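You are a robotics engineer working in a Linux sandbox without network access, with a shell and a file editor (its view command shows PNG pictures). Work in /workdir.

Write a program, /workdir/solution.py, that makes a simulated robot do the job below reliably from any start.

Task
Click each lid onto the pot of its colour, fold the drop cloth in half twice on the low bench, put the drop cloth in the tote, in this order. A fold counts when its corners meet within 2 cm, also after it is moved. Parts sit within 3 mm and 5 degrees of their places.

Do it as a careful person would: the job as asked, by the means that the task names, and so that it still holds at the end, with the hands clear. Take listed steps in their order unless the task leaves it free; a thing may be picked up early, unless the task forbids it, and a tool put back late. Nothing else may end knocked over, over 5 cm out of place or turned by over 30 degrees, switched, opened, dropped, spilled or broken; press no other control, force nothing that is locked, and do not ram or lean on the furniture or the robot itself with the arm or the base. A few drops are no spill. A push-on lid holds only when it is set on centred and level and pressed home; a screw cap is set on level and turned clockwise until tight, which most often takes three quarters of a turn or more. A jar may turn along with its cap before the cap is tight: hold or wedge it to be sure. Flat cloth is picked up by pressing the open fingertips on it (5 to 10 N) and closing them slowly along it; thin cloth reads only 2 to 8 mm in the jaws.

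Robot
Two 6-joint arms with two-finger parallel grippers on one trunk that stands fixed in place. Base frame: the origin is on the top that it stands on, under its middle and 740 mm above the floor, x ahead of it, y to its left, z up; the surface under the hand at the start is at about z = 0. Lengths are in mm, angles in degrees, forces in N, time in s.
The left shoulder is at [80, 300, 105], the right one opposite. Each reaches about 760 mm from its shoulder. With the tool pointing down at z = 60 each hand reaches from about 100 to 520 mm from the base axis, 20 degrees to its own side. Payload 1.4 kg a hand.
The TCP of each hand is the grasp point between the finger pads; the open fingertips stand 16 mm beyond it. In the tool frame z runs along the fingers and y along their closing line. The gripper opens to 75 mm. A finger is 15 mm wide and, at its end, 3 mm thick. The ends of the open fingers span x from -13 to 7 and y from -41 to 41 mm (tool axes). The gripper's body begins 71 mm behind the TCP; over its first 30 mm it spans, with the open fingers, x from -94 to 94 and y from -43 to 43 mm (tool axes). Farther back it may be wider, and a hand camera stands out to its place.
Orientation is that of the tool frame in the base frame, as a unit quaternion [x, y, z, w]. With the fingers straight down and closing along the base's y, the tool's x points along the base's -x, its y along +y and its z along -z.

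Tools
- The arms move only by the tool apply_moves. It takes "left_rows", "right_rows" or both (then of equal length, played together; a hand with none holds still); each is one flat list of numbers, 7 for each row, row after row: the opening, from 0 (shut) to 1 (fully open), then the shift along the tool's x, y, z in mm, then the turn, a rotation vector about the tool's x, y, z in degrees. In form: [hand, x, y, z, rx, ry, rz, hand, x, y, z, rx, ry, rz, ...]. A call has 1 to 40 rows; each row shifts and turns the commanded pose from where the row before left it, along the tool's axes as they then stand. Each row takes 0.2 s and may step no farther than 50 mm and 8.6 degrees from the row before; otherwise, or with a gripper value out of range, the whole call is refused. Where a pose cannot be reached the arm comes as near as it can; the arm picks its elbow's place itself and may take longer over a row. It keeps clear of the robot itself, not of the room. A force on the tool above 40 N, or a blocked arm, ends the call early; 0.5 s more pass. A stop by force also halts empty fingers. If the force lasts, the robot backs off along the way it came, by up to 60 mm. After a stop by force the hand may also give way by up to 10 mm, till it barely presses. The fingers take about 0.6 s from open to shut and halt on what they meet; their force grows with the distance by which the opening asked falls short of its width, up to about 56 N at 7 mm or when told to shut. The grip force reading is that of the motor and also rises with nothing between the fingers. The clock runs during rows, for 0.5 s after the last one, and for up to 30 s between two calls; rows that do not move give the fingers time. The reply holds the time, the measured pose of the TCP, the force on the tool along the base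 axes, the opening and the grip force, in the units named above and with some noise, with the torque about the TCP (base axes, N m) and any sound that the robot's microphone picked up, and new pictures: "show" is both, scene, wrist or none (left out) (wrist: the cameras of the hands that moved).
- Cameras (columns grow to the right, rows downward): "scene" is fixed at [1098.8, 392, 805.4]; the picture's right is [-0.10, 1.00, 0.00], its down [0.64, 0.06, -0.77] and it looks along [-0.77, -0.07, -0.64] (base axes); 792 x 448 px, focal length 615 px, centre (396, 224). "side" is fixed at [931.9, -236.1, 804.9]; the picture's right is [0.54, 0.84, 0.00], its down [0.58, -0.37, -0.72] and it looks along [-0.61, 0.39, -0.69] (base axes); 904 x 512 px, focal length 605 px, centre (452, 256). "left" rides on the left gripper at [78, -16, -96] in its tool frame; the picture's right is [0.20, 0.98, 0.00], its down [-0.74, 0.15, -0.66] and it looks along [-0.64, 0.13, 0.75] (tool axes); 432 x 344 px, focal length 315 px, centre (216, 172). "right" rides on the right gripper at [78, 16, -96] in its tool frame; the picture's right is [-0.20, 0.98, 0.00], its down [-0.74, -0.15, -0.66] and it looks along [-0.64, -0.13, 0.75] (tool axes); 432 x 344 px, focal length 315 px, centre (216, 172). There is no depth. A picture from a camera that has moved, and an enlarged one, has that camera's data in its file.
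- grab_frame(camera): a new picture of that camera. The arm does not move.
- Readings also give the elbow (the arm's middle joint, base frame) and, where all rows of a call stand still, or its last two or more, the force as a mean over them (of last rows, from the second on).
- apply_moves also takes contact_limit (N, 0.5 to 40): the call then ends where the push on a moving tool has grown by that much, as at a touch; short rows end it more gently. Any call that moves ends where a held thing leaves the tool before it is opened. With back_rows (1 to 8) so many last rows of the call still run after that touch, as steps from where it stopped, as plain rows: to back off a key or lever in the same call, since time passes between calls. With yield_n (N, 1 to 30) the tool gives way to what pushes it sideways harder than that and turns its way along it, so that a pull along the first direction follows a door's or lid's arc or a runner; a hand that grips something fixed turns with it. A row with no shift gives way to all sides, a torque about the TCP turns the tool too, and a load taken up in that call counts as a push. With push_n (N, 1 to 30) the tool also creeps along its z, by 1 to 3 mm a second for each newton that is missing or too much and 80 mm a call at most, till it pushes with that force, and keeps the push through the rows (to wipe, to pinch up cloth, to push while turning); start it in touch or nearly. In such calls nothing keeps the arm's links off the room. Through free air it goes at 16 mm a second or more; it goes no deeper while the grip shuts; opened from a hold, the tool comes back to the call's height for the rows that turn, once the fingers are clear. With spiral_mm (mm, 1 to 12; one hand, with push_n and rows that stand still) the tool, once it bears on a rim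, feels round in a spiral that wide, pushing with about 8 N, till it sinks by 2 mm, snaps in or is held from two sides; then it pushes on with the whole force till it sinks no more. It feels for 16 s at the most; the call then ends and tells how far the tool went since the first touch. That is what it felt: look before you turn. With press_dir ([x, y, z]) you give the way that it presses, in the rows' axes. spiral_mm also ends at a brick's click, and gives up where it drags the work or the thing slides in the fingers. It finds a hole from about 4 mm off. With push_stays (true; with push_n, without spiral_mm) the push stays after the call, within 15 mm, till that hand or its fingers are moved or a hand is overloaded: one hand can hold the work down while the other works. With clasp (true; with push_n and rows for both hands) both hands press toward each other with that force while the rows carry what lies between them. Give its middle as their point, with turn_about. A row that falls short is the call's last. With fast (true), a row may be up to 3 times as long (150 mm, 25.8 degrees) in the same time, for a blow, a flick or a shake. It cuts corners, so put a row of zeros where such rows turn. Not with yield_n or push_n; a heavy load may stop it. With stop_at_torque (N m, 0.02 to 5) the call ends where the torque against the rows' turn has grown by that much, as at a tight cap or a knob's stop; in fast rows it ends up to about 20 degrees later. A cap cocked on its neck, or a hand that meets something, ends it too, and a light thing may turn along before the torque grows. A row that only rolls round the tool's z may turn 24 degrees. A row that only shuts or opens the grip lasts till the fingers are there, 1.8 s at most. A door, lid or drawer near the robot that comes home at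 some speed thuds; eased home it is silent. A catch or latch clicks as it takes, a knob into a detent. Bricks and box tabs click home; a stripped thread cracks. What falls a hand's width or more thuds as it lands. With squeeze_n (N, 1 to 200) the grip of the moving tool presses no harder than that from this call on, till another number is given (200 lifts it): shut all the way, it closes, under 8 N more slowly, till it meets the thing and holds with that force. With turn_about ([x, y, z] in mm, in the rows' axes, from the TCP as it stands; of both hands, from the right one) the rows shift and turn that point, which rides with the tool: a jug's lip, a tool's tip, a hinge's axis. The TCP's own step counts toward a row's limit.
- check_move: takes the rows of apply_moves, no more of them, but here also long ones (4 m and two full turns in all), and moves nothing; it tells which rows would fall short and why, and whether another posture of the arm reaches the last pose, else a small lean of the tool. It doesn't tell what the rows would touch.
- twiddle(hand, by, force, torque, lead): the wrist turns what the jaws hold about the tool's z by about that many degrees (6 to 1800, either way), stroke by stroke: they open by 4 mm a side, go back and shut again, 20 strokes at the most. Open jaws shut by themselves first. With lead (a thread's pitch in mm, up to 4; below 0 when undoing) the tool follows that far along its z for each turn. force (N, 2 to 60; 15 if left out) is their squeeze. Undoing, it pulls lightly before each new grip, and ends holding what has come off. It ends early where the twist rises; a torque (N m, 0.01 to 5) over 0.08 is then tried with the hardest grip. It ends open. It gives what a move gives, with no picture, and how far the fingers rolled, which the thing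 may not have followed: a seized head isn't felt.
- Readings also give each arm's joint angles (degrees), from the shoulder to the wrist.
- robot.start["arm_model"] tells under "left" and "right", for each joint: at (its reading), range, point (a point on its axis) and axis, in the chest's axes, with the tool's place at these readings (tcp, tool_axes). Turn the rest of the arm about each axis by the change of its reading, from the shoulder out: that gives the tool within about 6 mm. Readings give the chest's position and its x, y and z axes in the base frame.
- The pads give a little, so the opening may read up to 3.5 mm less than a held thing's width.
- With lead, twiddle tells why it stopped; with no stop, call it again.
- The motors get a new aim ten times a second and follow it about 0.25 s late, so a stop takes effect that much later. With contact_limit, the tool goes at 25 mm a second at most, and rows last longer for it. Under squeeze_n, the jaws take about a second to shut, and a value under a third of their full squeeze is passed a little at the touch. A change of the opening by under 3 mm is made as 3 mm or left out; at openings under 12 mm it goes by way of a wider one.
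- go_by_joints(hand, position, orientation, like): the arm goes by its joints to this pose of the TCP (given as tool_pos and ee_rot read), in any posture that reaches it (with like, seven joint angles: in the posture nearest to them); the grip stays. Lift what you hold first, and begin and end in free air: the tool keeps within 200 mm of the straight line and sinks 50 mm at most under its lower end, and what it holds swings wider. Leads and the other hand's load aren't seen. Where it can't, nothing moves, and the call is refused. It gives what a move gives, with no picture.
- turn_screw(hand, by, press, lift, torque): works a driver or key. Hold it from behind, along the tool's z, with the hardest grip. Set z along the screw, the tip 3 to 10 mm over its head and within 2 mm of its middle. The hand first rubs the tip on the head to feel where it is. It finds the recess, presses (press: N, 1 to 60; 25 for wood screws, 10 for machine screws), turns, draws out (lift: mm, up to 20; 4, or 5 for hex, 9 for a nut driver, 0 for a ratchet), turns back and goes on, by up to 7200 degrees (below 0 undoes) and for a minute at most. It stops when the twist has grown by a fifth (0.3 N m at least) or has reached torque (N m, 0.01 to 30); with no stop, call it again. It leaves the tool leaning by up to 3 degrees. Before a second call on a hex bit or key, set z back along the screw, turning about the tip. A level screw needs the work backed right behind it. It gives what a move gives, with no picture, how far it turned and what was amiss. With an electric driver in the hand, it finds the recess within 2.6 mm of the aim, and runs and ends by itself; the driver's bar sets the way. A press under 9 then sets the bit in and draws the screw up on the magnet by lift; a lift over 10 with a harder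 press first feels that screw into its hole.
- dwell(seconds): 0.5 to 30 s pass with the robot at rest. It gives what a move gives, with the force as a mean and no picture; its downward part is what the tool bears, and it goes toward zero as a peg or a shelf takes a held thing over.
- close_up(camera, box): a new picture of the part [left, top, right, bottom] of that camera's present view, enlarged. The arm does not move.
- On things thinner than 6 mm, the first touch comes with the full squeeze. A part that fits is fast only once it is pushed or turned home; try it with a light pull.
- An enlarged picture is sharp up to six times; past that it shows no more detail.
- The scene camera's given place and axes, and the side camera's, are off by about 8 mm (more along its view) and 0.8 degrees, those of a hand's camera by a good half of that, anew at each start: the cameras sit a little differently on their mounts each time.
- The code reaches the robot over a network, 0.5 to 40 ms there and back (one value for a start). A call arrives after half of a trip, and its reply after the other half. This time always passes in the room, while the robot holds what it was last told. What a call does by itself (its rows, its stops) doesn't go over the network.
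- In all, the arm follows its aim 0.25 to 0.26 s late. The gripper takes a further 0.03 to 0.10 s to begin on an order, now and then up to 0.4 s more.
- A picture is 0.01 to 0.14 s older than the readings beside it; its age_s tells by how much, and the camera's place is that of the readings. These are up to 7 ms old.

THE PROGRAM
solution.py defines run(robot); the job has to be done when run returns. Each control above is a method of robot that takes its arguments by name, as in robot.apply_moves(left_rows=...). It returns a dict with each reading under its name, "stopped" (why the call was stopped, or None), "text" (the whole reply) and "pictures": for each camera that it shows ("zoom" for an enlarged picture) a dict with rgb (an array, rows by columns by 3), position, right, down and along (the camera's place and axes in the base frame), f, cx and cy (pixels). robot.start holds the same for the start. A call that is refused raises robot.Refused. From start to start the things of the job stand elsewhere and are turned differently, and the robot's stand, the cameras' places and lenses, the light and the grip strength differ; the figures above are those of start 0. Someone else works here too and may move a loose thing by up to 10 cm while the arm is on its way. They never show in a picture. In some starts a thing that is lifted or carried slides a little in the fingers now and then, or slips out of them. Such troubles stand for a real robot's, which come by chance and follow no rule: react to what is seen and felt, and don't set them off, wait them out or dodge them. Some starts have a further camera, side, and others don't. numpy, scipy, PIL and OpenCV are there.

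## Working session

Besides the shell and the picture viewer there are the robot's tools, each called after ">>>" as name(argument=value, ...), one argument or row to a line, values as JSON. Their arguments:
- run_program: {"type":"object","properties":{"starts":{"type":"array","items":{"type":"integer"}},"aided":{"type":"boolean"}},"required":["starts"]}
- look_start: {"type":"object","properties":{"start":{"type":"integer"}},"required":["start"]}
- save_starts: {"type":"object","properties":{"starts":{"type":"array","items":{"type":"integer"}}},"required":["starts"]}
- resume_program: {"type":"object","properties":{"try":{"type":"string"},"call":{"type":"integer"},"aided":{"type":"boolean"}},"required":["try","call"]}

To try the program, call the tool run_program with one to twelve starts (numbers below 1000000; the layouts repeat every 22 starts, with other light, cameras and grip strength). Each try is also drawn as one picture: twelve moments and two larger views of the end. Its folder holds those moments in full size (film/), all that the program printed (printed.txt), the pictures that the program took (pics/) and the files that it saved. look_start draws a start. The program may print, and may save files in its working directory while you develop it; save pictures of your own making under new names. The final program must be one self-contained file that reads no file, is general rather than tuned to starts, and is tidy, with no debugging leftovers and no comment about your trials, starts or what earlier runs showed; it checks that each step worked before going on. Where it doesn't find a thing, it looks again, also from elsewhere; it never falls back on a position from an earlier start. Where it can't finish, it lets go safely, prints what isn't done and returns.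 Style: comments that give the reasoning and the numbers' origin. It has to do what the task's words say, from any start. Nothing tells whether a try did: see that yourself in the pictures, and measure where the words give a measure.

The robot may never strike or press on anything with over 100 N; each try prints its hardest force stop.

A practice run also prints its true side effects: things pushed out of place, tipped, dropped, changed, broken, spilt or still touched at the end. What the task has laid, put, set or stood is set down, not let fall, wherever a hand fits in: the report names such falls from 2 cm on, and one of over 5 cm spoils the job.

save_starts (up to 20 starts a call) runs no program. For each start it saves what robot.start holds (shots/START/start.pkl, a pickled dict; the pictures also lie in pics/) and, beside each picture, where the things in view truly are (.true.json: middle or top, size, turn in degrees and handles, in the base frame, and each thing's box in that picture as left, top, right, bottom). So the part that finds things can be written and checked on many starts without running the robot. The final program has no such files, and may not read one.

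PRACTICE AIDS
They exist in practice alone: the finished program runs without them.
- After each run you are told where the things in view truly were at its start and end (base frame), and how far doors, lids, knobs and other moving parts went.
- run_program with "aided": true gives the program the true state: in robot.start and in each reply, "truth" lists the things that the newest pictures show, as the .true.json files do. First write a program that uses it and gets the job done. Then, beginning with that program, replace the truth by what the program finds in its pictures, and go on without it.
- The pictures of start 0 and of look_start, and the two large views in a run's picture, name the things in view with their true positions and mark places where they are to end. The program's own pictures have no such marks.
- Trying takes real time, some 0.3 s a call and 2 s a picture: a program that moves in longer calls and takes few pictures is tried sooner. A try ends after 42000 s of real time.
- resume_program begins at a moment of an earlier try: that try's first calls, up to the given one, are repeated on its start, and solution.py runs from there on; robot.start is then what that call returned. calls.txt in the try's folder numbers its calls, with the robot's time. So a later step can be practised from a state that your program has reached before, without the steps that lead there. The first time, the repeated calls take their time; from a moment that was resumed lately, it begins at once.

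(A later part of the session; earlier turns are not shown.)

```bash
cd /workdir/dev; cat > ly4.py <<'E'
from kept import *
import re
for f in sorted(glob.glob('/workdir/runs/'+sys.argv[1]+'*/notes.txt')):
    L=open(f).read().split('\n');run=f.split('/')[-2];name=run[9:]
    fam='left' if int(name)%22 not in(1,2,5,6,8,10,14,20) else 'right';s=1 if fam=='left' else -1
    T={x.call:np.array(x.corners) for x in shots(run) if x.corners is not None and x.hand}
    hist=[]
    for l in L:
        if not l[:1].isdigit(): continue
        n=int(l.split(':')[0])
        h=re.search(r': lower (\w+) \[.*?\] Corner\(\[(.*?)\] in (-?\d+).*hems \[(.*?)\]',l)
        if h and h[1]!=fam: hist.append((n,np.array(h[2].split(),float),min(map(float,h[4].split()))>1.3))
        h=re.search(r': placed (\w+) .*lower Corner\(\[(.*?)\] in (-?\d+)',l)
        if h and h[1]!=fam:
            p=np.array(h[2].split(),float);a=np.radians(int(h[3]));R=np.array([[np.cos(a),-np.sin(a)*s],[np.sin(a),np.cos(a)*s]])
            ks=sorted(T);after=min(k for k in ks if k>n);c=T[after];k=min(range(4),key=lambda k:np.linalg.norm(c[k,:2]-p)+c[k,2]*2)
            e=lambda m,q:((T[m][k,:2]-q)@R).round().astype(int).tolist() if m in T else None
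            m=max(k for k in ks if k<=n-2)
            print(name,n,'creep',*[str(e(m,q))+('' if ok else '?') for m,q,ok in hist[-3:] if n-m<40],'final',e(after,p),'moved',((c[k,:2]-T[hist[-1][0]][k,:2])@R).round());hist=[]
E
python3 ly4.py 116 | sed 's/, /,/g'
```

```text
44 447 creep [14,-19] [13,-19] [12,-20] final [1,-18] moved [-11.  10.]
44 518 creep [15,-28] [12,-27] [14,-24] final [14,-24] moved [-2.  4.]
44 618 creep [13,-38] [14,-44]? [12,-41]? final [-9,3] moved [-23.  55.]
46 381 creep [-4,-11] [-4,-13] [-5,-15] final [-7,-10] moved [-1.  0.]
46 933 creep [-1,-6] [-4,-10] [-4,-8] final [-7,-3] moved [-6. 13.]
47 367 creep [5,-10] [3,-9] [3,-9] final [0,-10] moved [-3. -1.]
47 437 creep [5,-8] [5,-10] [3,-10] final [1,-10] moved [-1. -1.]
47 1103 creep [8,-7] [6,-9] [5,-10] final [0,1] moved [-5. 11.]
49 370 creep [-2,-2] [-3,-3] [-4,-4] final [-5,-4] moved [-2. -1.]
50 307 creep [12,-8] [9,-9] [8,-6] final [7,-3] moved [-2.  3.]
50 399 creep [1,-3] [-1,-4] [-3,-4] final [-4,-6] moved [-1.  1.]
50 956 creep [0,1] [-1,0] [-2,-1] final [-4,-3] moved [-5.  3.]
51 381 creep [2,-13] [1,-16] [1,-13] final [-1,-9] moved [-4.  7.]
51 448 creep [3,-11] [3,-11] [1,-11] final [-1,-9] moved [-2.  3.]
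51 513 creep [1,-10] [0,-9] [0,-8] final [-1,-2] moved [-1. 11.]
51 957 creep [8,-30]? [8,-34] [4,-15]? final [-4,-20] moved [-22.   5.]
51 1051 creep [9,-10] [8,-12] [8,-11] final [5,0] moved [ 1. -1.]
52 291 creep [15,-7] [14,-6] [15,-10] final [5,-11] moved [-12.   8.]
52 656 creep [4,0] [5,0] [5,-1] final [1,3] moved [-7.  8.]
55 434 creep [9,-8] [8,-7] [8,-9] final [-2,-4] moved [-18.  14.]
55 540 creep [12,-13] [11,-10] [11,-5] final [6,-7] moved [-1. -0.]
55 608 creep [9,-11] [8,-9] [8,-10] final [5,-10] moved [-0. -1.]
55 1171 creep [4,-4] [4,-4] [4,-5] final [2,-7] moved [-1. -1.]
57 310 creep [10,-15] [10,-13] [10,-13] final [3,-8] moved [-10.   9.]
59 307 creep [10,-20] [11,-20] [10,-16] final [1,-5] moved [-10.  15.]
59 1169 creep [4,-7] [4,-10] [4,-9] final [-5,1] moved [-17.  19.]
62 297 creep [11,-12] [11,-16] [10,-12] final [-5,-8] moved [-15.   4.]
62 740 creep [8,-12] [8,-12] [8,-12] final [3,-12] moved [-5. -0.]
63 367 creep [7,-2] [7,-4] [7,-4] final [7,0] moved [-6. 12.]
63 438 creep [9,-4] [8,-4] [9,-5] final [7,-5] moved [-0. -1.]
63 507 creep [9,-4] [8,-4] [7,-3] final [7,-4] moved [0. 0.]
63 598 creep [9,-5] [8,-5] [9,-4] final [6,-4] moved [-2.  2.]
63 1177 creep [15,-6] [15,-3] [15,2] final [10,17] moved [-9. 20.]
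63 1293 creep [107,-40] [61,-14] [54,-9] final [32,2] moved [-31.  23.]
63 1363 creep [11,-10] [10,-8] [10,-9] final [7,-5] moved [ 1. -1.]
```

```bash
cd /workdir/dev; cat > cv2s.py <<'E'
from kept import *
import re
ims=[];W=420
for r,n in eval(sys.argv[1]):
    run='116_start%d'%r;fam='left' if r%22 not in(1,2,5,6,8,10,14,20) else 'right'
    last=None
    for l in open('/workdir/runs/%s/notes.txt'%run):
        h=re.search(r'(\d+): lower (\w+) \[.*?\] Corner\(\[(.*?)\] in (-?\d+)',l)
        if h and h[2]!=fam and int(h[1])<n: last=h
    s=[s for s in shots(run) if s.call==int(last[1])][0];p=np.r_[np.array(last[3].split(),float),1];a=np.radians(int(last[4]))
    u=s.pixel(p);k=2.0;M=np.array([[k,0,W/2-k*u[0]],[0,k,W*.3-k*u[1]]]);im=cv2.warpAffine(s.rgb,M,(W,int(W*.8)),flags=cv2.INTER_CUBIC)
    P=lambda q:tuple(int(v) for v in M@np.r_[s.pixel(np.array(q,float)),1])
    for d in(-1,1): cv2.line(im,P(p),P(p+55*lib.along(a+d*np.pi/4)),(255,0,0),1)
    for c in s.corners:
        if np.linalg.norm(c-p)<80: cv2.circle(im,P(c),4,(0,255,0),1)
    ims.append(label(im,s.name))
sheet(ims,4,'/workdir/view/a.png')
E
python3 cv2s.py "[(44,447),(44,518),(46,381),(51,381),(52,291),(57,310),(59,307),(62,740)]"
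```

```text
(no output)
```

View /workdir/view/a.png

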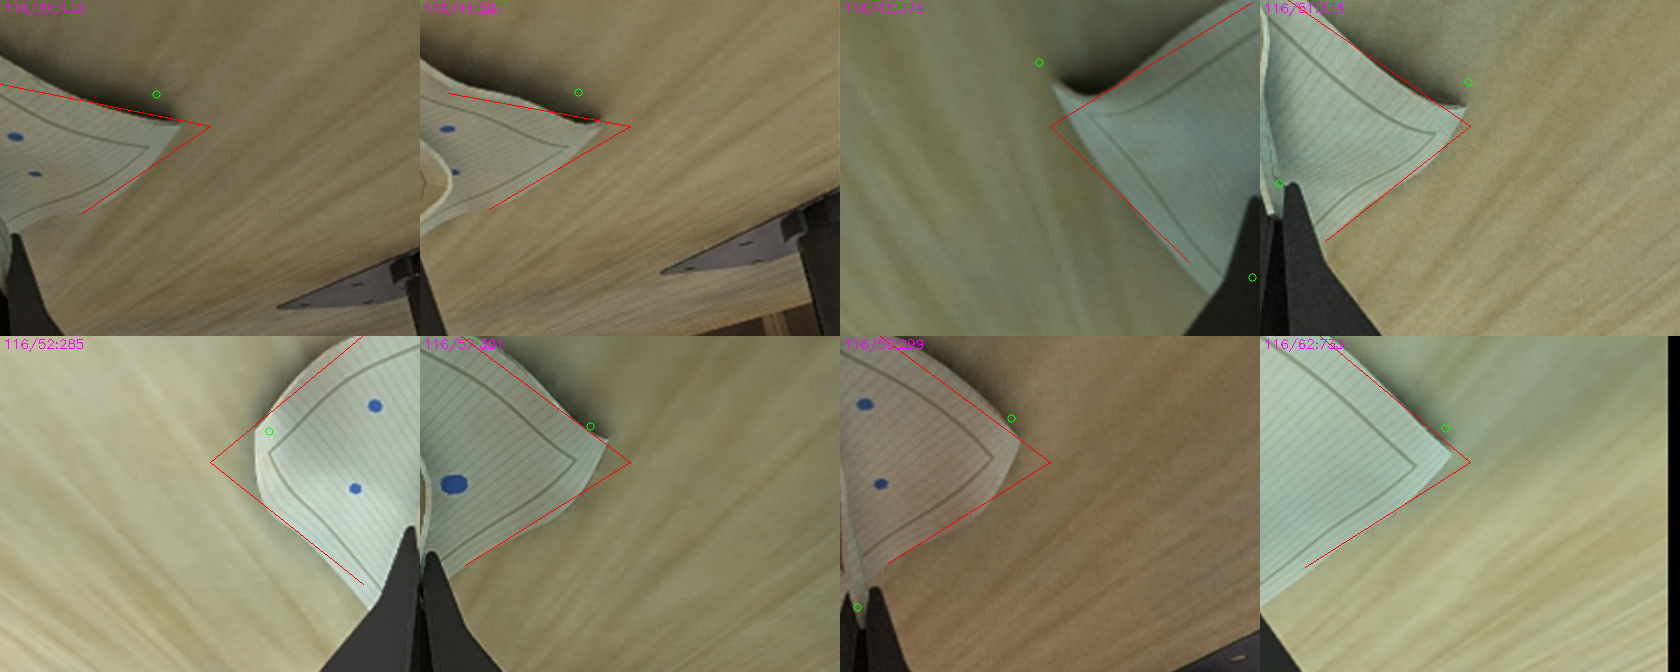

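```bash
cd /workdir; f(){ awk -F: -v a=$2 -v b=$3 '$1>=a && $1<=b' runs/116_start$1/notes.txt | grep -v "carry\|top fit\|anchor None\|## L2\|: shut" | sed 's/\.  */ /g; s/  */ /g; s/, /,/g; s/angle 90 straight 0.00//' | cut -c1-150; echo; }; f 46 409 502 | grep -v "pinch\|stack"; f 50 425 491| grep -v "pinch"; f 52 318 361 | grep -v pinch; f 50 984 1009 | grep -v stack
```

```text
409: ## patted t=709 [[388,-343,10],[242,-34,16],[242,-26,1],[396,-341,7]] sides [341 17 350 8] []
416: pressed [ 1.3 -3 -1.9] [0.7,0.0,10.0] level -4.10
420: # shut right tip [27.3 -0.6 -0.5] o 2.00 {1: [29,-1,25],2: [9,8,0]}
422: behind 1882.9332 of 6746
422: # raised right tip [70.7 -1.2 29.3] o 2.00 {2: [4,8,1]}
429: pat right [17.2 -3.9 -0.3] [0.8,0.2,4.1]
438: pressed [ 0.7 -2.4 -0.9] [1.2,0.5,9.8] level -6.56
442: # shut right tip [29.6 1 0.2] o 2.00 {1: [30,0,30],2: [28,8,1]}
444: behind 2262.5095 of 6832
444: # raised right tip [74 -1.6 25.9] o 2.00 {2: [7,5,7]}
451: pat right [17.7 -3.8 -0.2] [1.5,-0.2,3.7]
460: pressed [ 0.5 -3.4 -2.1] [0.6,0.0,8.7] level -3.98
464: # shut right tip [26.2 -0.7 0.1] o 2.00 {1: [28,-6,20],2: [27,5,1]}
466: behind 2060.398 of 6671
466: # raised right tip [69.5 -0.7 30.3] o 2.00 {2: [2,2,10]}
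473: pat right [16.3 -3.9 -0.4] [0.4,0.1,3.0]
482: pressed [ 0.7 -0.7 -0.3] [0.8,0.6,8.6] level -7.75
488: # shut right tip [33 1.9 -0.5] o 2.70 {1: [33,-4,21],2: [20,-1,0]}
490: behind 2671.305 of 6405
490: # raised right tip [78.1 0.3 28.9] o 2.00 {2: [7,5,12]}
497: pat right [17 -2.9 -0.3] [0.9,-0.7,3.4]
500: TROUBLE a corner of the cloth is not to be had 
502: ## trouble t=847 [[375,-336,10],[228,-25,16],[223,-24,5],[382,-336,7]] sides [344 12 350 7] []

425: ## patted t=720 [[272,-14,5],[327,-350,3],[316,-360,1],[281,-13,1]] sides [340 15 348 9] []
429: stack 0.92 Corner([267.5 -12 ] in -37  hems [3 3.]) expected [266 -22.1 1 ]
433: pressed [-1.6 -0.2 2.2] [-0.3,-2.9,8.7] level -4.69
439: # shut right tip [25.8 1.1 3.4] o 2.20 {0: [28,2,14],3: [26,8,1]}
441: behind 1669.9708 of 6850
441: # raised right tip [68.8 -3.9 28.2] o 2.20 {3: [16,5,11]}
448: pat right [15 0.2 3.2] [-1.0,-0.5,7.5]
454: stack 0.91 Corner([263.5 2.7] in -42  hems [3 3.]) expected [267.5 -12 1 ]
458: pressed [-0 1.4 3.5] [0.1,-2.2,9.2] level -6.90
462: # shut right tip [29.1 4.8 4 ] o 1.90 {0: [30,7,16],3: [31,-3,7]}
464: behind 59.49197 of 6832
464: # raised right tip [73.5 0.9 28.3] o 1.90 {}
468: stack 0.43 Corner([509.1 10.3] in -145  hems [-0.1 0.8]) expected [507.6 33.6 1 ]
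471: stack 0.79 Corner([500.6 23.6] in -132  hems [3 0.3]) expected [507.6 33.6 1 ]
474: stack 0.16 Corner([497.9 -13.1] in -117  hems [-0 0.]) expected [500.6 23.6 1 ]
477: stack 0.81 Corner([502.1 24.3] in -133  hems [3 0.2]) expected [500.6 23.6 1 ]
480: stack 0.13 Corner([498.8 -14.2] in -116  hems [-0.1 0 ]) expected [502.1 24.3 1 ]
483: stack 0.82 Corner([502.1 24.3] in -133  hems [3 0.3]) expected [502.1 24.3 1 ]
486: stack 0.14 Corner([497.9 -11.5] in -117  hems [-0 0.1]) expected [502.1 24.3 1 ]
489: stack 0.79 Corner([501.3 23.6] in -134  hems [3 0.2]) expected [502.1 24.3 1 ]
489: TROUBLE a corner of the cloth is not in sight 
491: ## trouble t=825 [[275,-10,27],[315,-340,3],[310,-351,1],[270,-15,15]] sides [333 12 338 13] [('r',3,9,1.9,'r')]
491: frame [300 -16.9 0 ] 10.00 cost 34.87
491: frame [250 -46.9 0 ] -60.00 cost 2.46

318: ## patted t=544 [[282,-12,9],[332,-352,5],[335,-353,1],[287,-5,1]] sides [343 5 351 11] []
322: stack 0.92 Corner([282.8 -5.8] in -35  hems [3 3.]) expected [275.8 -8 1 ]
326: pressed [-0.2 -0.8 0.2] [-1.7,-2.0,7.0] level -4.61
332: # shut right tip [28.2 -0.1 1 ] o 3.40 {0: [26,-11,20],3: [27,5,1]}
334: behind 14.237519 of 7205
334: # raised right tip [72.1 -4.1 30.4] o 3.20 {}
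338: stack 0.00 Corner([490.7 -4.5] in -126  hems [0 0.]) expected [526.1 30.8 1 ]
341: stack 0.07 Corner([421.1 -57.4] in -141  hems [-0.6 0.3]) expected [526.1 30.8 1 ]
344: stack 0.00 Corner([490.7 -4.5] in -126  hems [0 0.]) expected [526.1 30.8 1 ]
347: stack 0.14 Corner([519.2 -8.5] in -142  hems [-0 0.1]) expected [526.1 30.8 1 ]
350: stack 0.00 Corner([490.7 -4.5] in -126  hems [0 0.]) expected [526.1 30.8 1 ]
353: stack 0.21 Corner([515.6 -5.2] in -134  hems [-0.1 0.3]) expected [526.1 30.8 1 ]
356: stack 0.00 Corner([490.7 -4.5] in -126  hems [0 0.]) expected [526.1 30.8 1 ]
359: stack 0.23 Corner([515.6 -6.7] in -137  hems [-0.1 0.1]) expected [526.1 30.8 1 ]
359: TROUBLE a corner of the cloth is not in sight 
361: ## trouble t=613 [[287,-28,30],[323,-338,5],[326,-341,1],[298,-11,13]] sides [313 5 331 26] [('r',3,5,3.4,'r')]
361: frame [300 -25.6 0 ] 10.00 cost 40.07
361: frame [250 -55.6 0 ] -60.00 cost 1.69

984: ## patted t=1714 [[359,-376,1],[275,-36,2],[272,-33,9],[350,-363,19]] sides [350 8 339 23] []
988: pinch right Corner([270 -27.5] in -32  hems [2.8 3 ]) yaw 59.56 lean 10.00
991: pressed [ 0.9 -2.2 2.2] [-0.3,-0.5,8.8] level -4.46
997: # shut right tip [28.3 1.8 3.4] o 2.90 {1: [30,-4,9],2: [29,-5,21]}
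999: behind 13.384104 of 6867
999: # raised right tip [72.3 -1.5 27.6] o 2.90 {}
1007: TROUBLE no clear way for the left arm 
1009: ## trouble t=1759 [[354,-369,1],[282,-42,17],[281,-44,28],[343,-356,19]] sides [335 11 318 24] [('r',1,8,2.9,'r')]
1009: frame [300 -16.9 0 ] 10.00 cost 34.87
1009: frame [250 -46.9 0 ] -60.00 cost 2.46
```

```bash
cd /workdir; for r in 091 092 093 094 095 096 097; do f=runs/${r}_start19/notes.txt; echo "== $r"; n=$(grep -n "# side" $f | head -1 | cut -d: -f1); head -$n $f | grep -E "## patted" | tail -1 | cut -c1-110; tail -n +$n $f | grep -E " # " | grep '{[0-9].*[0-9]: .*[0-9]: ' | head -3; done | sed 's/\.  */ /g; s/  */ /g; s/, /,/g' | cut -c1-150
```

```text
== 091
210: # measured [21.6 -6.7 0 ] left tip [ 28.1 -11.8 83.3] o 74.70 {0: [3,8,0],1: [26,-4,7],2: [6,2,7],3: [0,3,0]}
251: # measured [ 24.4 -14.5 0 ] left tip [ 6.5 -17 83.9] o 74.70 {0: [4,4,0],1: [29,-14,7],2: [9,-1,7],3: [2,-1,0]}
== 092
74: # measured [32.9 3.9 0 ] left tip [ -3.1 -37.7 83.1] o 75.10 {0: [2,1,0],1: [43,7,19],2: [15,30,17],3: [2,-5,0]}
88: # measured [38.2 -3.5 0 ] left tip [ 9.9 5 82.9] o 74.40 {0: [9,11,0],1: [49,1,19],2: [33,33,17],3: [8,6,0]}
== 093
91: # measured [24.7 3.5 0 ] left tip [ 7.5 -6.8 84.2] o 74.70 {0: [18,-9,0],1: [29,6,11],2: [6,3,3],3: [16,-17,0]}
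== 094
== 095
87: ## patted t=499 [[371,387,1],[256,53,2],[256,61,3],[373,390,1]] sides [353 8 349 3] []
168: # measured [4.6 8.8 0 ] left tip [ 7.8 -6.5 83.6] o 75.10 {0: [10,-4,0],1: [10,11,9],2: [0,23,5],3: [7,-3,1]}
== 096
91: ## patted t=501 [[372,370,1],[267,34,3],[264,55,4],[378,381,1]] sides [352 21 345 12] []
186: # measured None left tip [-3.5 0.6 83.8] o 74.40 {0: [5,-4,0],1: [-9,11,0],3: [-2,5,0]}
200: # measured None left tip [ 4.2 -5.2 82.5] o 74.70 {0: [6,-5,0],1: [-7,11,0],3: [0,5,0]}
== 097
93: ## patted t=506 [[370,379,1],[252,49,3],[251,63,4],[372,387,1]] sides [350 14 345 8] []
179: # measured [11.3 10.6 0 ] left tip [-1 6.4 84.9] o 75.10 {0: [5,-3,0],1: [15,11,7],2: [4,4,6],3: [1,0,0]}
233: # measured [17.3 3.2 0 ] left tip [11.1 1.6 81.9] o 75.10 {0: [24,-20,4],1: [24,0,11],2: [15,8,7],3: [16,-15,4]}
247: # measured [16.3 3.5 0 ] left tip [18.2 -3.1 84.9] o 75.10 {0: [24,-19,4],1: [24,2,11],2: [14,9,7],3: [15,-13,4]}
```

```bash
cd /workdir/dev; cat > ly5.py <<'E'
import re,glob,sys,numpy as np
E=[]
for f in sorted(glob.glob('/workdir/runs/11[3-6]*/notes.txt')):
    name=f.split('/')[-2][9:];M=None
    for l in open(f):
        h=re.search(r'# measured(.*) (\w+) tip \[(.*?)\] o ([\d.]+) (\{.*\})',l)
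        if h: M={k:np.array(v) for k,v in eval(h[5]).items()}
        h=re.search(r'# placed (\w+) tip \[(.*?)\] o ([\d.]+) (\{.*\})',l)
        if h: globals().setdefault('P',{})[h[1]]=eval(h[4])
        g=re.search(r'(\d+): gap (left|right) ([\d.]+) .*known (.*)',l)
        if g and M and len(M)==2 and len(P[g[2]])==2:
            lo,hi=sorted(P[g[2]],key=lambda k:P[g[2]][k][2]);t=(M[lo]-M[hi])[:2];K=np.array(eval(g[4]))
            tips=K[2:]+[2,0];far=tips[np.linalg.norm(tips,axis=1).argmax()]
            E.append([*t,*K[0],*far,M[hi][2],*tips[0],*tips[1]])
E=np.array(E);n=lambda x:np.linalg.norm(x,axis=1)
t,link,far=E[:,:2],E[:,2:4],E[:,4:6]
hid=n(far)<5
for name,e in dict(zero=0*t,link=link,far=far,half=(link+far)/2,mix=np.where(hid[:,None],link*.6,far),mix2=np.where(hid[:,None],[3,0],far),sh=.35*link+.5*far).items(): print(name,np.median(e-t,0),np.median(n(e-t)).round(1),np.mean(n(e-t)).round(1),np.percentile(n(e-t),90).round(1))
print(len(E),hid.sum());print(' '.join('%s/%s/%s'%(tuple(map(int,a)),tuple(map(int,b)),tuple(map(int,c))) for a,b,c in zip(t,link,far)).replace(', ',','))
E
python3 ly5.py
```

```text
zero [1. 0.] 8.6 8.9 14.4
link [3. 1.] 6.7 9.9 19.0
far [1. 0.] 4.2 8.2 17.7
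half [2.5 0. ] 4.7 7.6 15.4
mix [1.8 0. ] 4.6 8.0 17.7
mix2 [2. 0.] 6.3 8.8 18.6
sh [2.35 0.15] 5.2 7.1 14.6
75 29
(4,10)/(6,9)/(4,1) (-2,-7)/(0,-8)/(-2,-7) (6,10)/(9,11)/(3,-3) (-4,-6)/(-2,-9)/(-3,-6) (-5,7)/(-6,7)/(-2,7) (-7,1)/(5,-6)/(-7,3) (5,12)/(7,12)/(4,1) (-3,-5)/(3,-4)/(-2,-4) (-5,7)/(-2,6)/(-3,3) (-6,-13)/(-7,-11)/(-4,-11) (-1,5)/(2,7)/(4,5) (-4,-13)/(4,-10)/(-6,-15) (-1,-4)/(5,-5)/(2,-6) (2,-23)/(-31,30)/(-30,48) (-31,15)/(-44,23)/(-40,23) (-3,8)/(6,1)/(-1,5) (5,-7)/(5,-5)/(4,-1) (-1,-2)/(11,2)/(1,1) (-1,-1)/(1,0)/(1,-2) (2,9)/(16,17)/(6,4) (-5,-8)/(-1,-6)/(-3,-6) (0,7)/(2,6)/(3,1) (1,-1)/(2,1)/(0,2) (2,16)/(2,5)/(8,9) (2,2)/(3,-5)/(4,14) (0,0)/(2,5)/(-3,-3) (-1,-5)/(5,-5)/(-2,-2) (5,10)/(4,5)/(8,12) (3,0)/(3,-2)/(2,1) (7,6)/(7,4)/(2,1) (-15,2)/(0,6)/(0,4) (4,-1)/(7,2)/(2,-5) (-8,-14)/(-2,-13)/(-7,-10) (6,10)/(13,14)/(3,-1) (-3,-2)/(7,-1)/(-3,-2) (-4,9)/(-2,15)/(-1,7) (-8,-11)/(6,-5)/(-8,-6) (-2,7)/(6,19)/(3,7) (-11,-6)/(-8,14)/(-14,-3) (-8,-7)/(3,17)/(-1,-15) (2,-17)/(24,-8)/(-3,-15) (-6,10)/(2,4)/(8,9) (3,-8)/(-1,-3)/(-7,8) (1,9)/(10,2)/(1,7) (1,-3)/(3,-2)/(2,-3) (-6,-7)/(-2,2)/(-3,-8) (-2,-7)/(1,-1)/(0,-5) (-11,7)/(3,8)/(9,14) (-8,5)/(6,-1)/(-6,-2) (-6,13)/(-4,14)/(7,8) (3,-4)/(13,-5)/(-1,-3) (-2,-5)/(-1,-4)/(2,-5) (-5,-8)/(-3,-4)/(-5,-7) (-7,0)/(5,7)/(-3,-1) (-3,-5)/(-2,0)/(-2,-4) (0,3)/(11,8)/(8,9) (-4,-10)/(2,-9)/(-5,-11) (-12,5)/(6,-1)/(10,10) (-1,6)/(6,5)/(-3,7) (-2,10)/(0,9)/(3,-2) (-1,-1)/(11,-5)/(-1,2) (-3,2)/(-12,3)/(13,1) (-2,-1)/(37,-14)/(-7,3) (24,9)/(15,11)/(3,-1) (-11,-5)/(13,-8)/(-2,-4) (5,-3)/(13,-8)/(5,-4) (-1,-5)/(3,-6)/(-2,-6) (8,12)/(11,14)/(7,-15) (3,1)/(3,-1)/(0,3) (1,-3)/(-22,20)/(-25,15) (0,0)/(4,-4)/(-2,1) (1,6)/(8,16)/(2,2) (0,12)/(3,-4)/(4,24) (-3,8)/(-4,8)/(3,2) (10,-1)/(9,-20)/(-1,-22)
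```

```bash
cd /workdir/dev; python3 ly2.py 116 "placed|shut|measured" | python3 -c "
import sys,re,numpy as np
def P(l): return {int(a):np.array(eval(b)) for a,b in re.findall(r'L(\d)(\(.*?\))',l)}
prev=None
for l in sys.stdin:
    if '==' in l: name=l.split()[1];S=None;M=None
    d=P(l)
    if len(d)<4: continue
    ref=(d[1]+d[2])/2*[1,1,0];r=lambda v:tuple(int(x) for x in (v-ref).round())
    t=re.search(r'\[(.*?)\] ([\d.]+)?',l);tip=np.array(t[1].split(),float) if t else None
    if 'shut' in l: S='pre L3%s L4%s | shut %s %s L3%s L4%s'%(M+(r(tip),t[2],r(d[3]),r(d[4])))
    if 'place' in l and S: S+=' | put %s L4%s'%(r(tip),r(d[4]))
    if 'measu' in l:
        M=(r(d[3]),r(d[4]))
        if S: print(name,(S+' | L3%s L4%s'%M).replace(', ',','));S=None
"
```

```text
46 pre L3(-18,20,0) L4(2,-2,6) | shut (52,43,3) 1.70 L3(35,11,13) L4(1,-22,0) | put (40,20,10) L4(4,-28,0) | L3(28,34,11) L4(-8,-32,4)
47 pre L3(-4,1,5) L4(12,-3,8) | shut (28,-4,1) 3.20 L3(28,2,2) L4(30,0,16) | put (28,-3,10) L4(29,1,25) | L3(15,2,4) L4(6,-4,14)
47 pre L3(15,2,4) L4(6,-4,14) | shut (13,14,1) 2.20 L3(14,-2,2) L4(15,8,18) | put (27,7,10) L4(28,2,27) | L3(17,-4,4) L4(3,-8,11)
47 pre L3(17,-4,4) L4(3,-8,11) | shut (22,-10,1) 3.00 L3(22,-4,2) L4(23,-2,21) | put (40,0,8) L4(40,8,28) | L3(14,-2,5) L4(8,0,12)
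49 pre L3(-4,0,1) L4(10,4,9) | shut (28,2,3) 3.20 L3(28,0,8) L4(30,7,22) | put (29,2,8) L4(30,6,28) | L3(11,-1,3) L4(5,4,13)
51 pre L3(-10,15,3) L4(5,4,7) | shut (22,0,3) 1.70 L3(-10,13,3) L4(26,6,4) | put (14,7,8) L4(20,11,9) | L3(-10,13,1) L4(8,11,5)
51 pre L3(-10,13,1) L4(8,11,5) | shut (11,8,3) 2.00 L3(-11,12,2) L4(17,10,3) | put (18,6,8) L4(23,6,9) | L3(-8,14,0) L4(9,6,5)
52 pre L3(-10,12,5) L4(6,4,7) | shut (26,6,2) 1.60 L3(-10,11,12) L4(30,8,16) | put (16,13,8) L4(18,15,21) | L3(-10,12,5) L4(1,10,10)
52 pre L3(-10,12,5) L4(1,10,10) | shut (14,8,3) 2.90 L3(14,16,11) L4(16,16,18) | put (26,-1,9) L4(27,8,25) | L3(-5,6,7) L4(0,-4,10)
55 pre L3(-12,8,0) L4(7,11,15) | shut (25,4,2) 1.80 L3(-11,10,1) L4(29,8,15) | put (22,2,9) L4(26,6,22) | L3(-12,8,0) L4(1,3,16)
55 pre L3(-12,8,0) L4(1,3,16) | shut (20,2,2) 1.80 L3(-10,8,3) L4(22,-2,22) | put (24,4,10) L4(28,-2,29) | L3(-10,7,0) L4(4,0,16)
55 pre L3(-22,14,5) L4(12,14,7) | shut (30,14,2) 1.80 L3(-22,14,5) L4(36,14,15) | put (15,9,9) L4(21,9,22) | L3(-22,14,2) L4(-1,12,9)
55 pre L3(-22,14,2) L4(-1,12,9) | shut (17,11,2) 1.80 L3(-22,12,2) L4(23,10,13) | put (21,8,10) L4(26,8,21) | L3(-22,12,3) L4(4,10,13)
57 pre L3(-16,0,9) L4(6,12,16) | shut (24,3,1) 2.00 L3(-16,-2,8) L4(28,13,19) | put (25,3,9) L4(28,12,27) | L3(-17,-1,6) L4(-2,3,18)
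57 pre L3(-17,-1,6) L4(-2,3,18) | shut (16,3,1) 2.00 L3(-13,-4,5) L4(21,4,24) | put (26,3,8) L4(30,3,31) | L3(-14,0,1) L4(0,5,21)
59 pre L3(-18,18,2) L4(6,4,7) | shut (26,0,3) 2.60 L3(-17,19,10) L4(28,2,12) | put (17,15,11) L4(19,16,20) | L3(-17,18,2) L4(-5,13,10)
59 pre L3(-17,18,2) L4(-5,13,10) | shut (16,11,3) 2.60 L3(-16,19,1) L4(18,14,14) | put (20,10,10) L4(22,14,21) | L3(-17,18,1) L4(-2,12,12)
59 pre L3(-18,19,6) L4(-2,2,17) | shut (20,4,1) 2.50 L3(-19,18,7) L4(22,12,23) | put (16,13,12) L4(20,21,33) | L3(-18,18,4) L4(-11,14,16)
59 pre L3(-18,18,4) L4(-11,14,16) | shut (8,18,1) 1.80 L3(-20,16,4) L4(8,11,13) | put (17,12,14) L4(16,4,26) | L3(-20,16,4) L4(-8,6,18)
59 pre L3(-16,-2,1) L4(-2,-2,9) | shut (15,-4,3) 1.80 L3(0,4,6) L4(18,-6,24) | put (28,-7,9) L4(30,-7,29) | L3(-18,-1,1) L4(-2,-14,9)
59 pre L3(-18,-1,1) L4(-2,-14,9) | shut (19,-14,6) 1.80 L3(-16,-4,3) L4(21,-16,4) | put (26,-8,10) L4(28,-8,9) | L3(-18,-3,0) L4(2,-13,5)
```

```bash
cd /workdir/dev; for r in 47 49 51 52 55 57 59; do awk '/## dragged/{on=1} /## shoved/{on=0} on' ../runs/116_start$r/notes.txt | grep -E "# (placed|over|measured|shut|under)|anchor \[" | sed 's/\.  */ /g; s/  */ /g; s/, /,/g; s/^[0-9]*: //' | python3 -c "
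import sys,re
o='$r'
for l in sys.stdin:
    if 'anchor' in l: o+=' a(%d,%d)'%tuple(round(float(x)) for x in re.findall(r'-?[\d.]+',l)[:2]);continue
    d=eval(l[l.index('{'):]);w=l.split()[1]
    if w=='placed' and len([v for v in d.values() if v[2]>9])>1 and 'k' not in dir() or w=='placed' and o[-1:]=='.': k=min(d,key=lambda k:(d[k][2],k))
    if 'k' not in dir(): k=min(d,key=lambda k:(d[k][2],k))
    if w=='placed': print(o);o='  '
    o+=' %s(%d,%d)'%(w[:4],*d[k][:2])
print(o)"; done | cut -c1-150
```

```text
47
   plac(-2,8) over(-2,8) meas(9,4) a(-1,1) a(0,1) shut(3,2) unde(7,1)
   plac(6,2) over(5,3) meas(-3,15) a(11,-14) a(11,-14) shut(5,-4) unde(7,1)
   plac(9,-5) over(7,-4) meas(6,11) a(-1,-1) a(0,0) shut(3,9) unde(7,1)
   plac(0,4) over(1,5) meas(8,8) a(0,-7)
49
   plac(-3,0) over(-4,-1) meas(11,-1) a(-3,0) a(-3,-1) shut(6,0) unde(5,3)
   plac(4,2) over(4,1) meas(10,0) a(-3,1)
51
   plac(12,-9) over(12,-8) meas(26,-17) a(-3,2) a(-3,1) shut(19,-13) unde(17,-11)
   plac(17,-11) over(17,-10) meas(23,-15) a(-8,-1) a(-3,3) shut(18,-13) unde(17,-12)
   plac(17,-12) over(16,-12) meas(16,-4) a(-3,-6)
52
   plac(7,3) over(5,2) meas(17,9) a(-2,2) a(-1,2) shut(8,7) unde(17,14)
   plac(17,14) over(16,13) meas(17,8) a(-3,-1) a(-3,-1) shut(17,6) unde(7,-4)
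   plac(8,-4) over(6,-6) meas(15,-3) a(-2,4)
55
   plac(-1,-9) over(-2,-8) meas(19,-8) a(-3,3) a(-2,4) shut(10,-8) unde(16,-8)
   plac(17,-7) over(17,-7) meas(21,-7) a(-7,6) a(-6,7) shut(13,-9) unde(16,-7)
   plac(16,-7) over(15,-6) meas(19,-4) a(-6,3)
   plac(34,4) over(-15,15) meas(6,1) a(-2,3) a(-2,2) shut(-5,2) unde(3,3)
   plac(2,4) over(2,2) meas(6,1) a(-4,3) a(-5,2) shut(-1,0) unde(3,2)
   plac(3,3) over(2,2) meas(5,1) a(-4,1)
57
   plac(7,7) over(6,5) meas(17,6) a(-1,2) a(-1,2) shut(8,6) unde(13,3)
   plac(14,4) over(14,4) meas(13,3) a(-2,1) a(-2,2) shut(6,-1) unde(14,2)
   plac(14,2) over(14,2) meas(14,5) a(-3,2)
59
   plac(5,4) over(4,2) meas(23,-13) a(-1,2) a(-1,4) shut(14,-12) unde(23,-14)
   plac(23,-15) over(22,-14) meas(24,-11) a(-2,3) a(-2,2) shut(16,-10) unde(21,-13)
   plac(21,-13) over(21,-11) meas(24,-11) a(-3,4)
   plac(31,-1) over(-11,-3) meas(6,3) a(-4,1) a(-4,1) shut(21,11) unde(8,-6)
   plac(9,-6) over(7,-5) meas(6,5) a(-3,2) a(-2,0) shut(3,3) unde(8,-3)
   plac(8,-3) over(5,-3) meas(6,3) a(-4,0)
```

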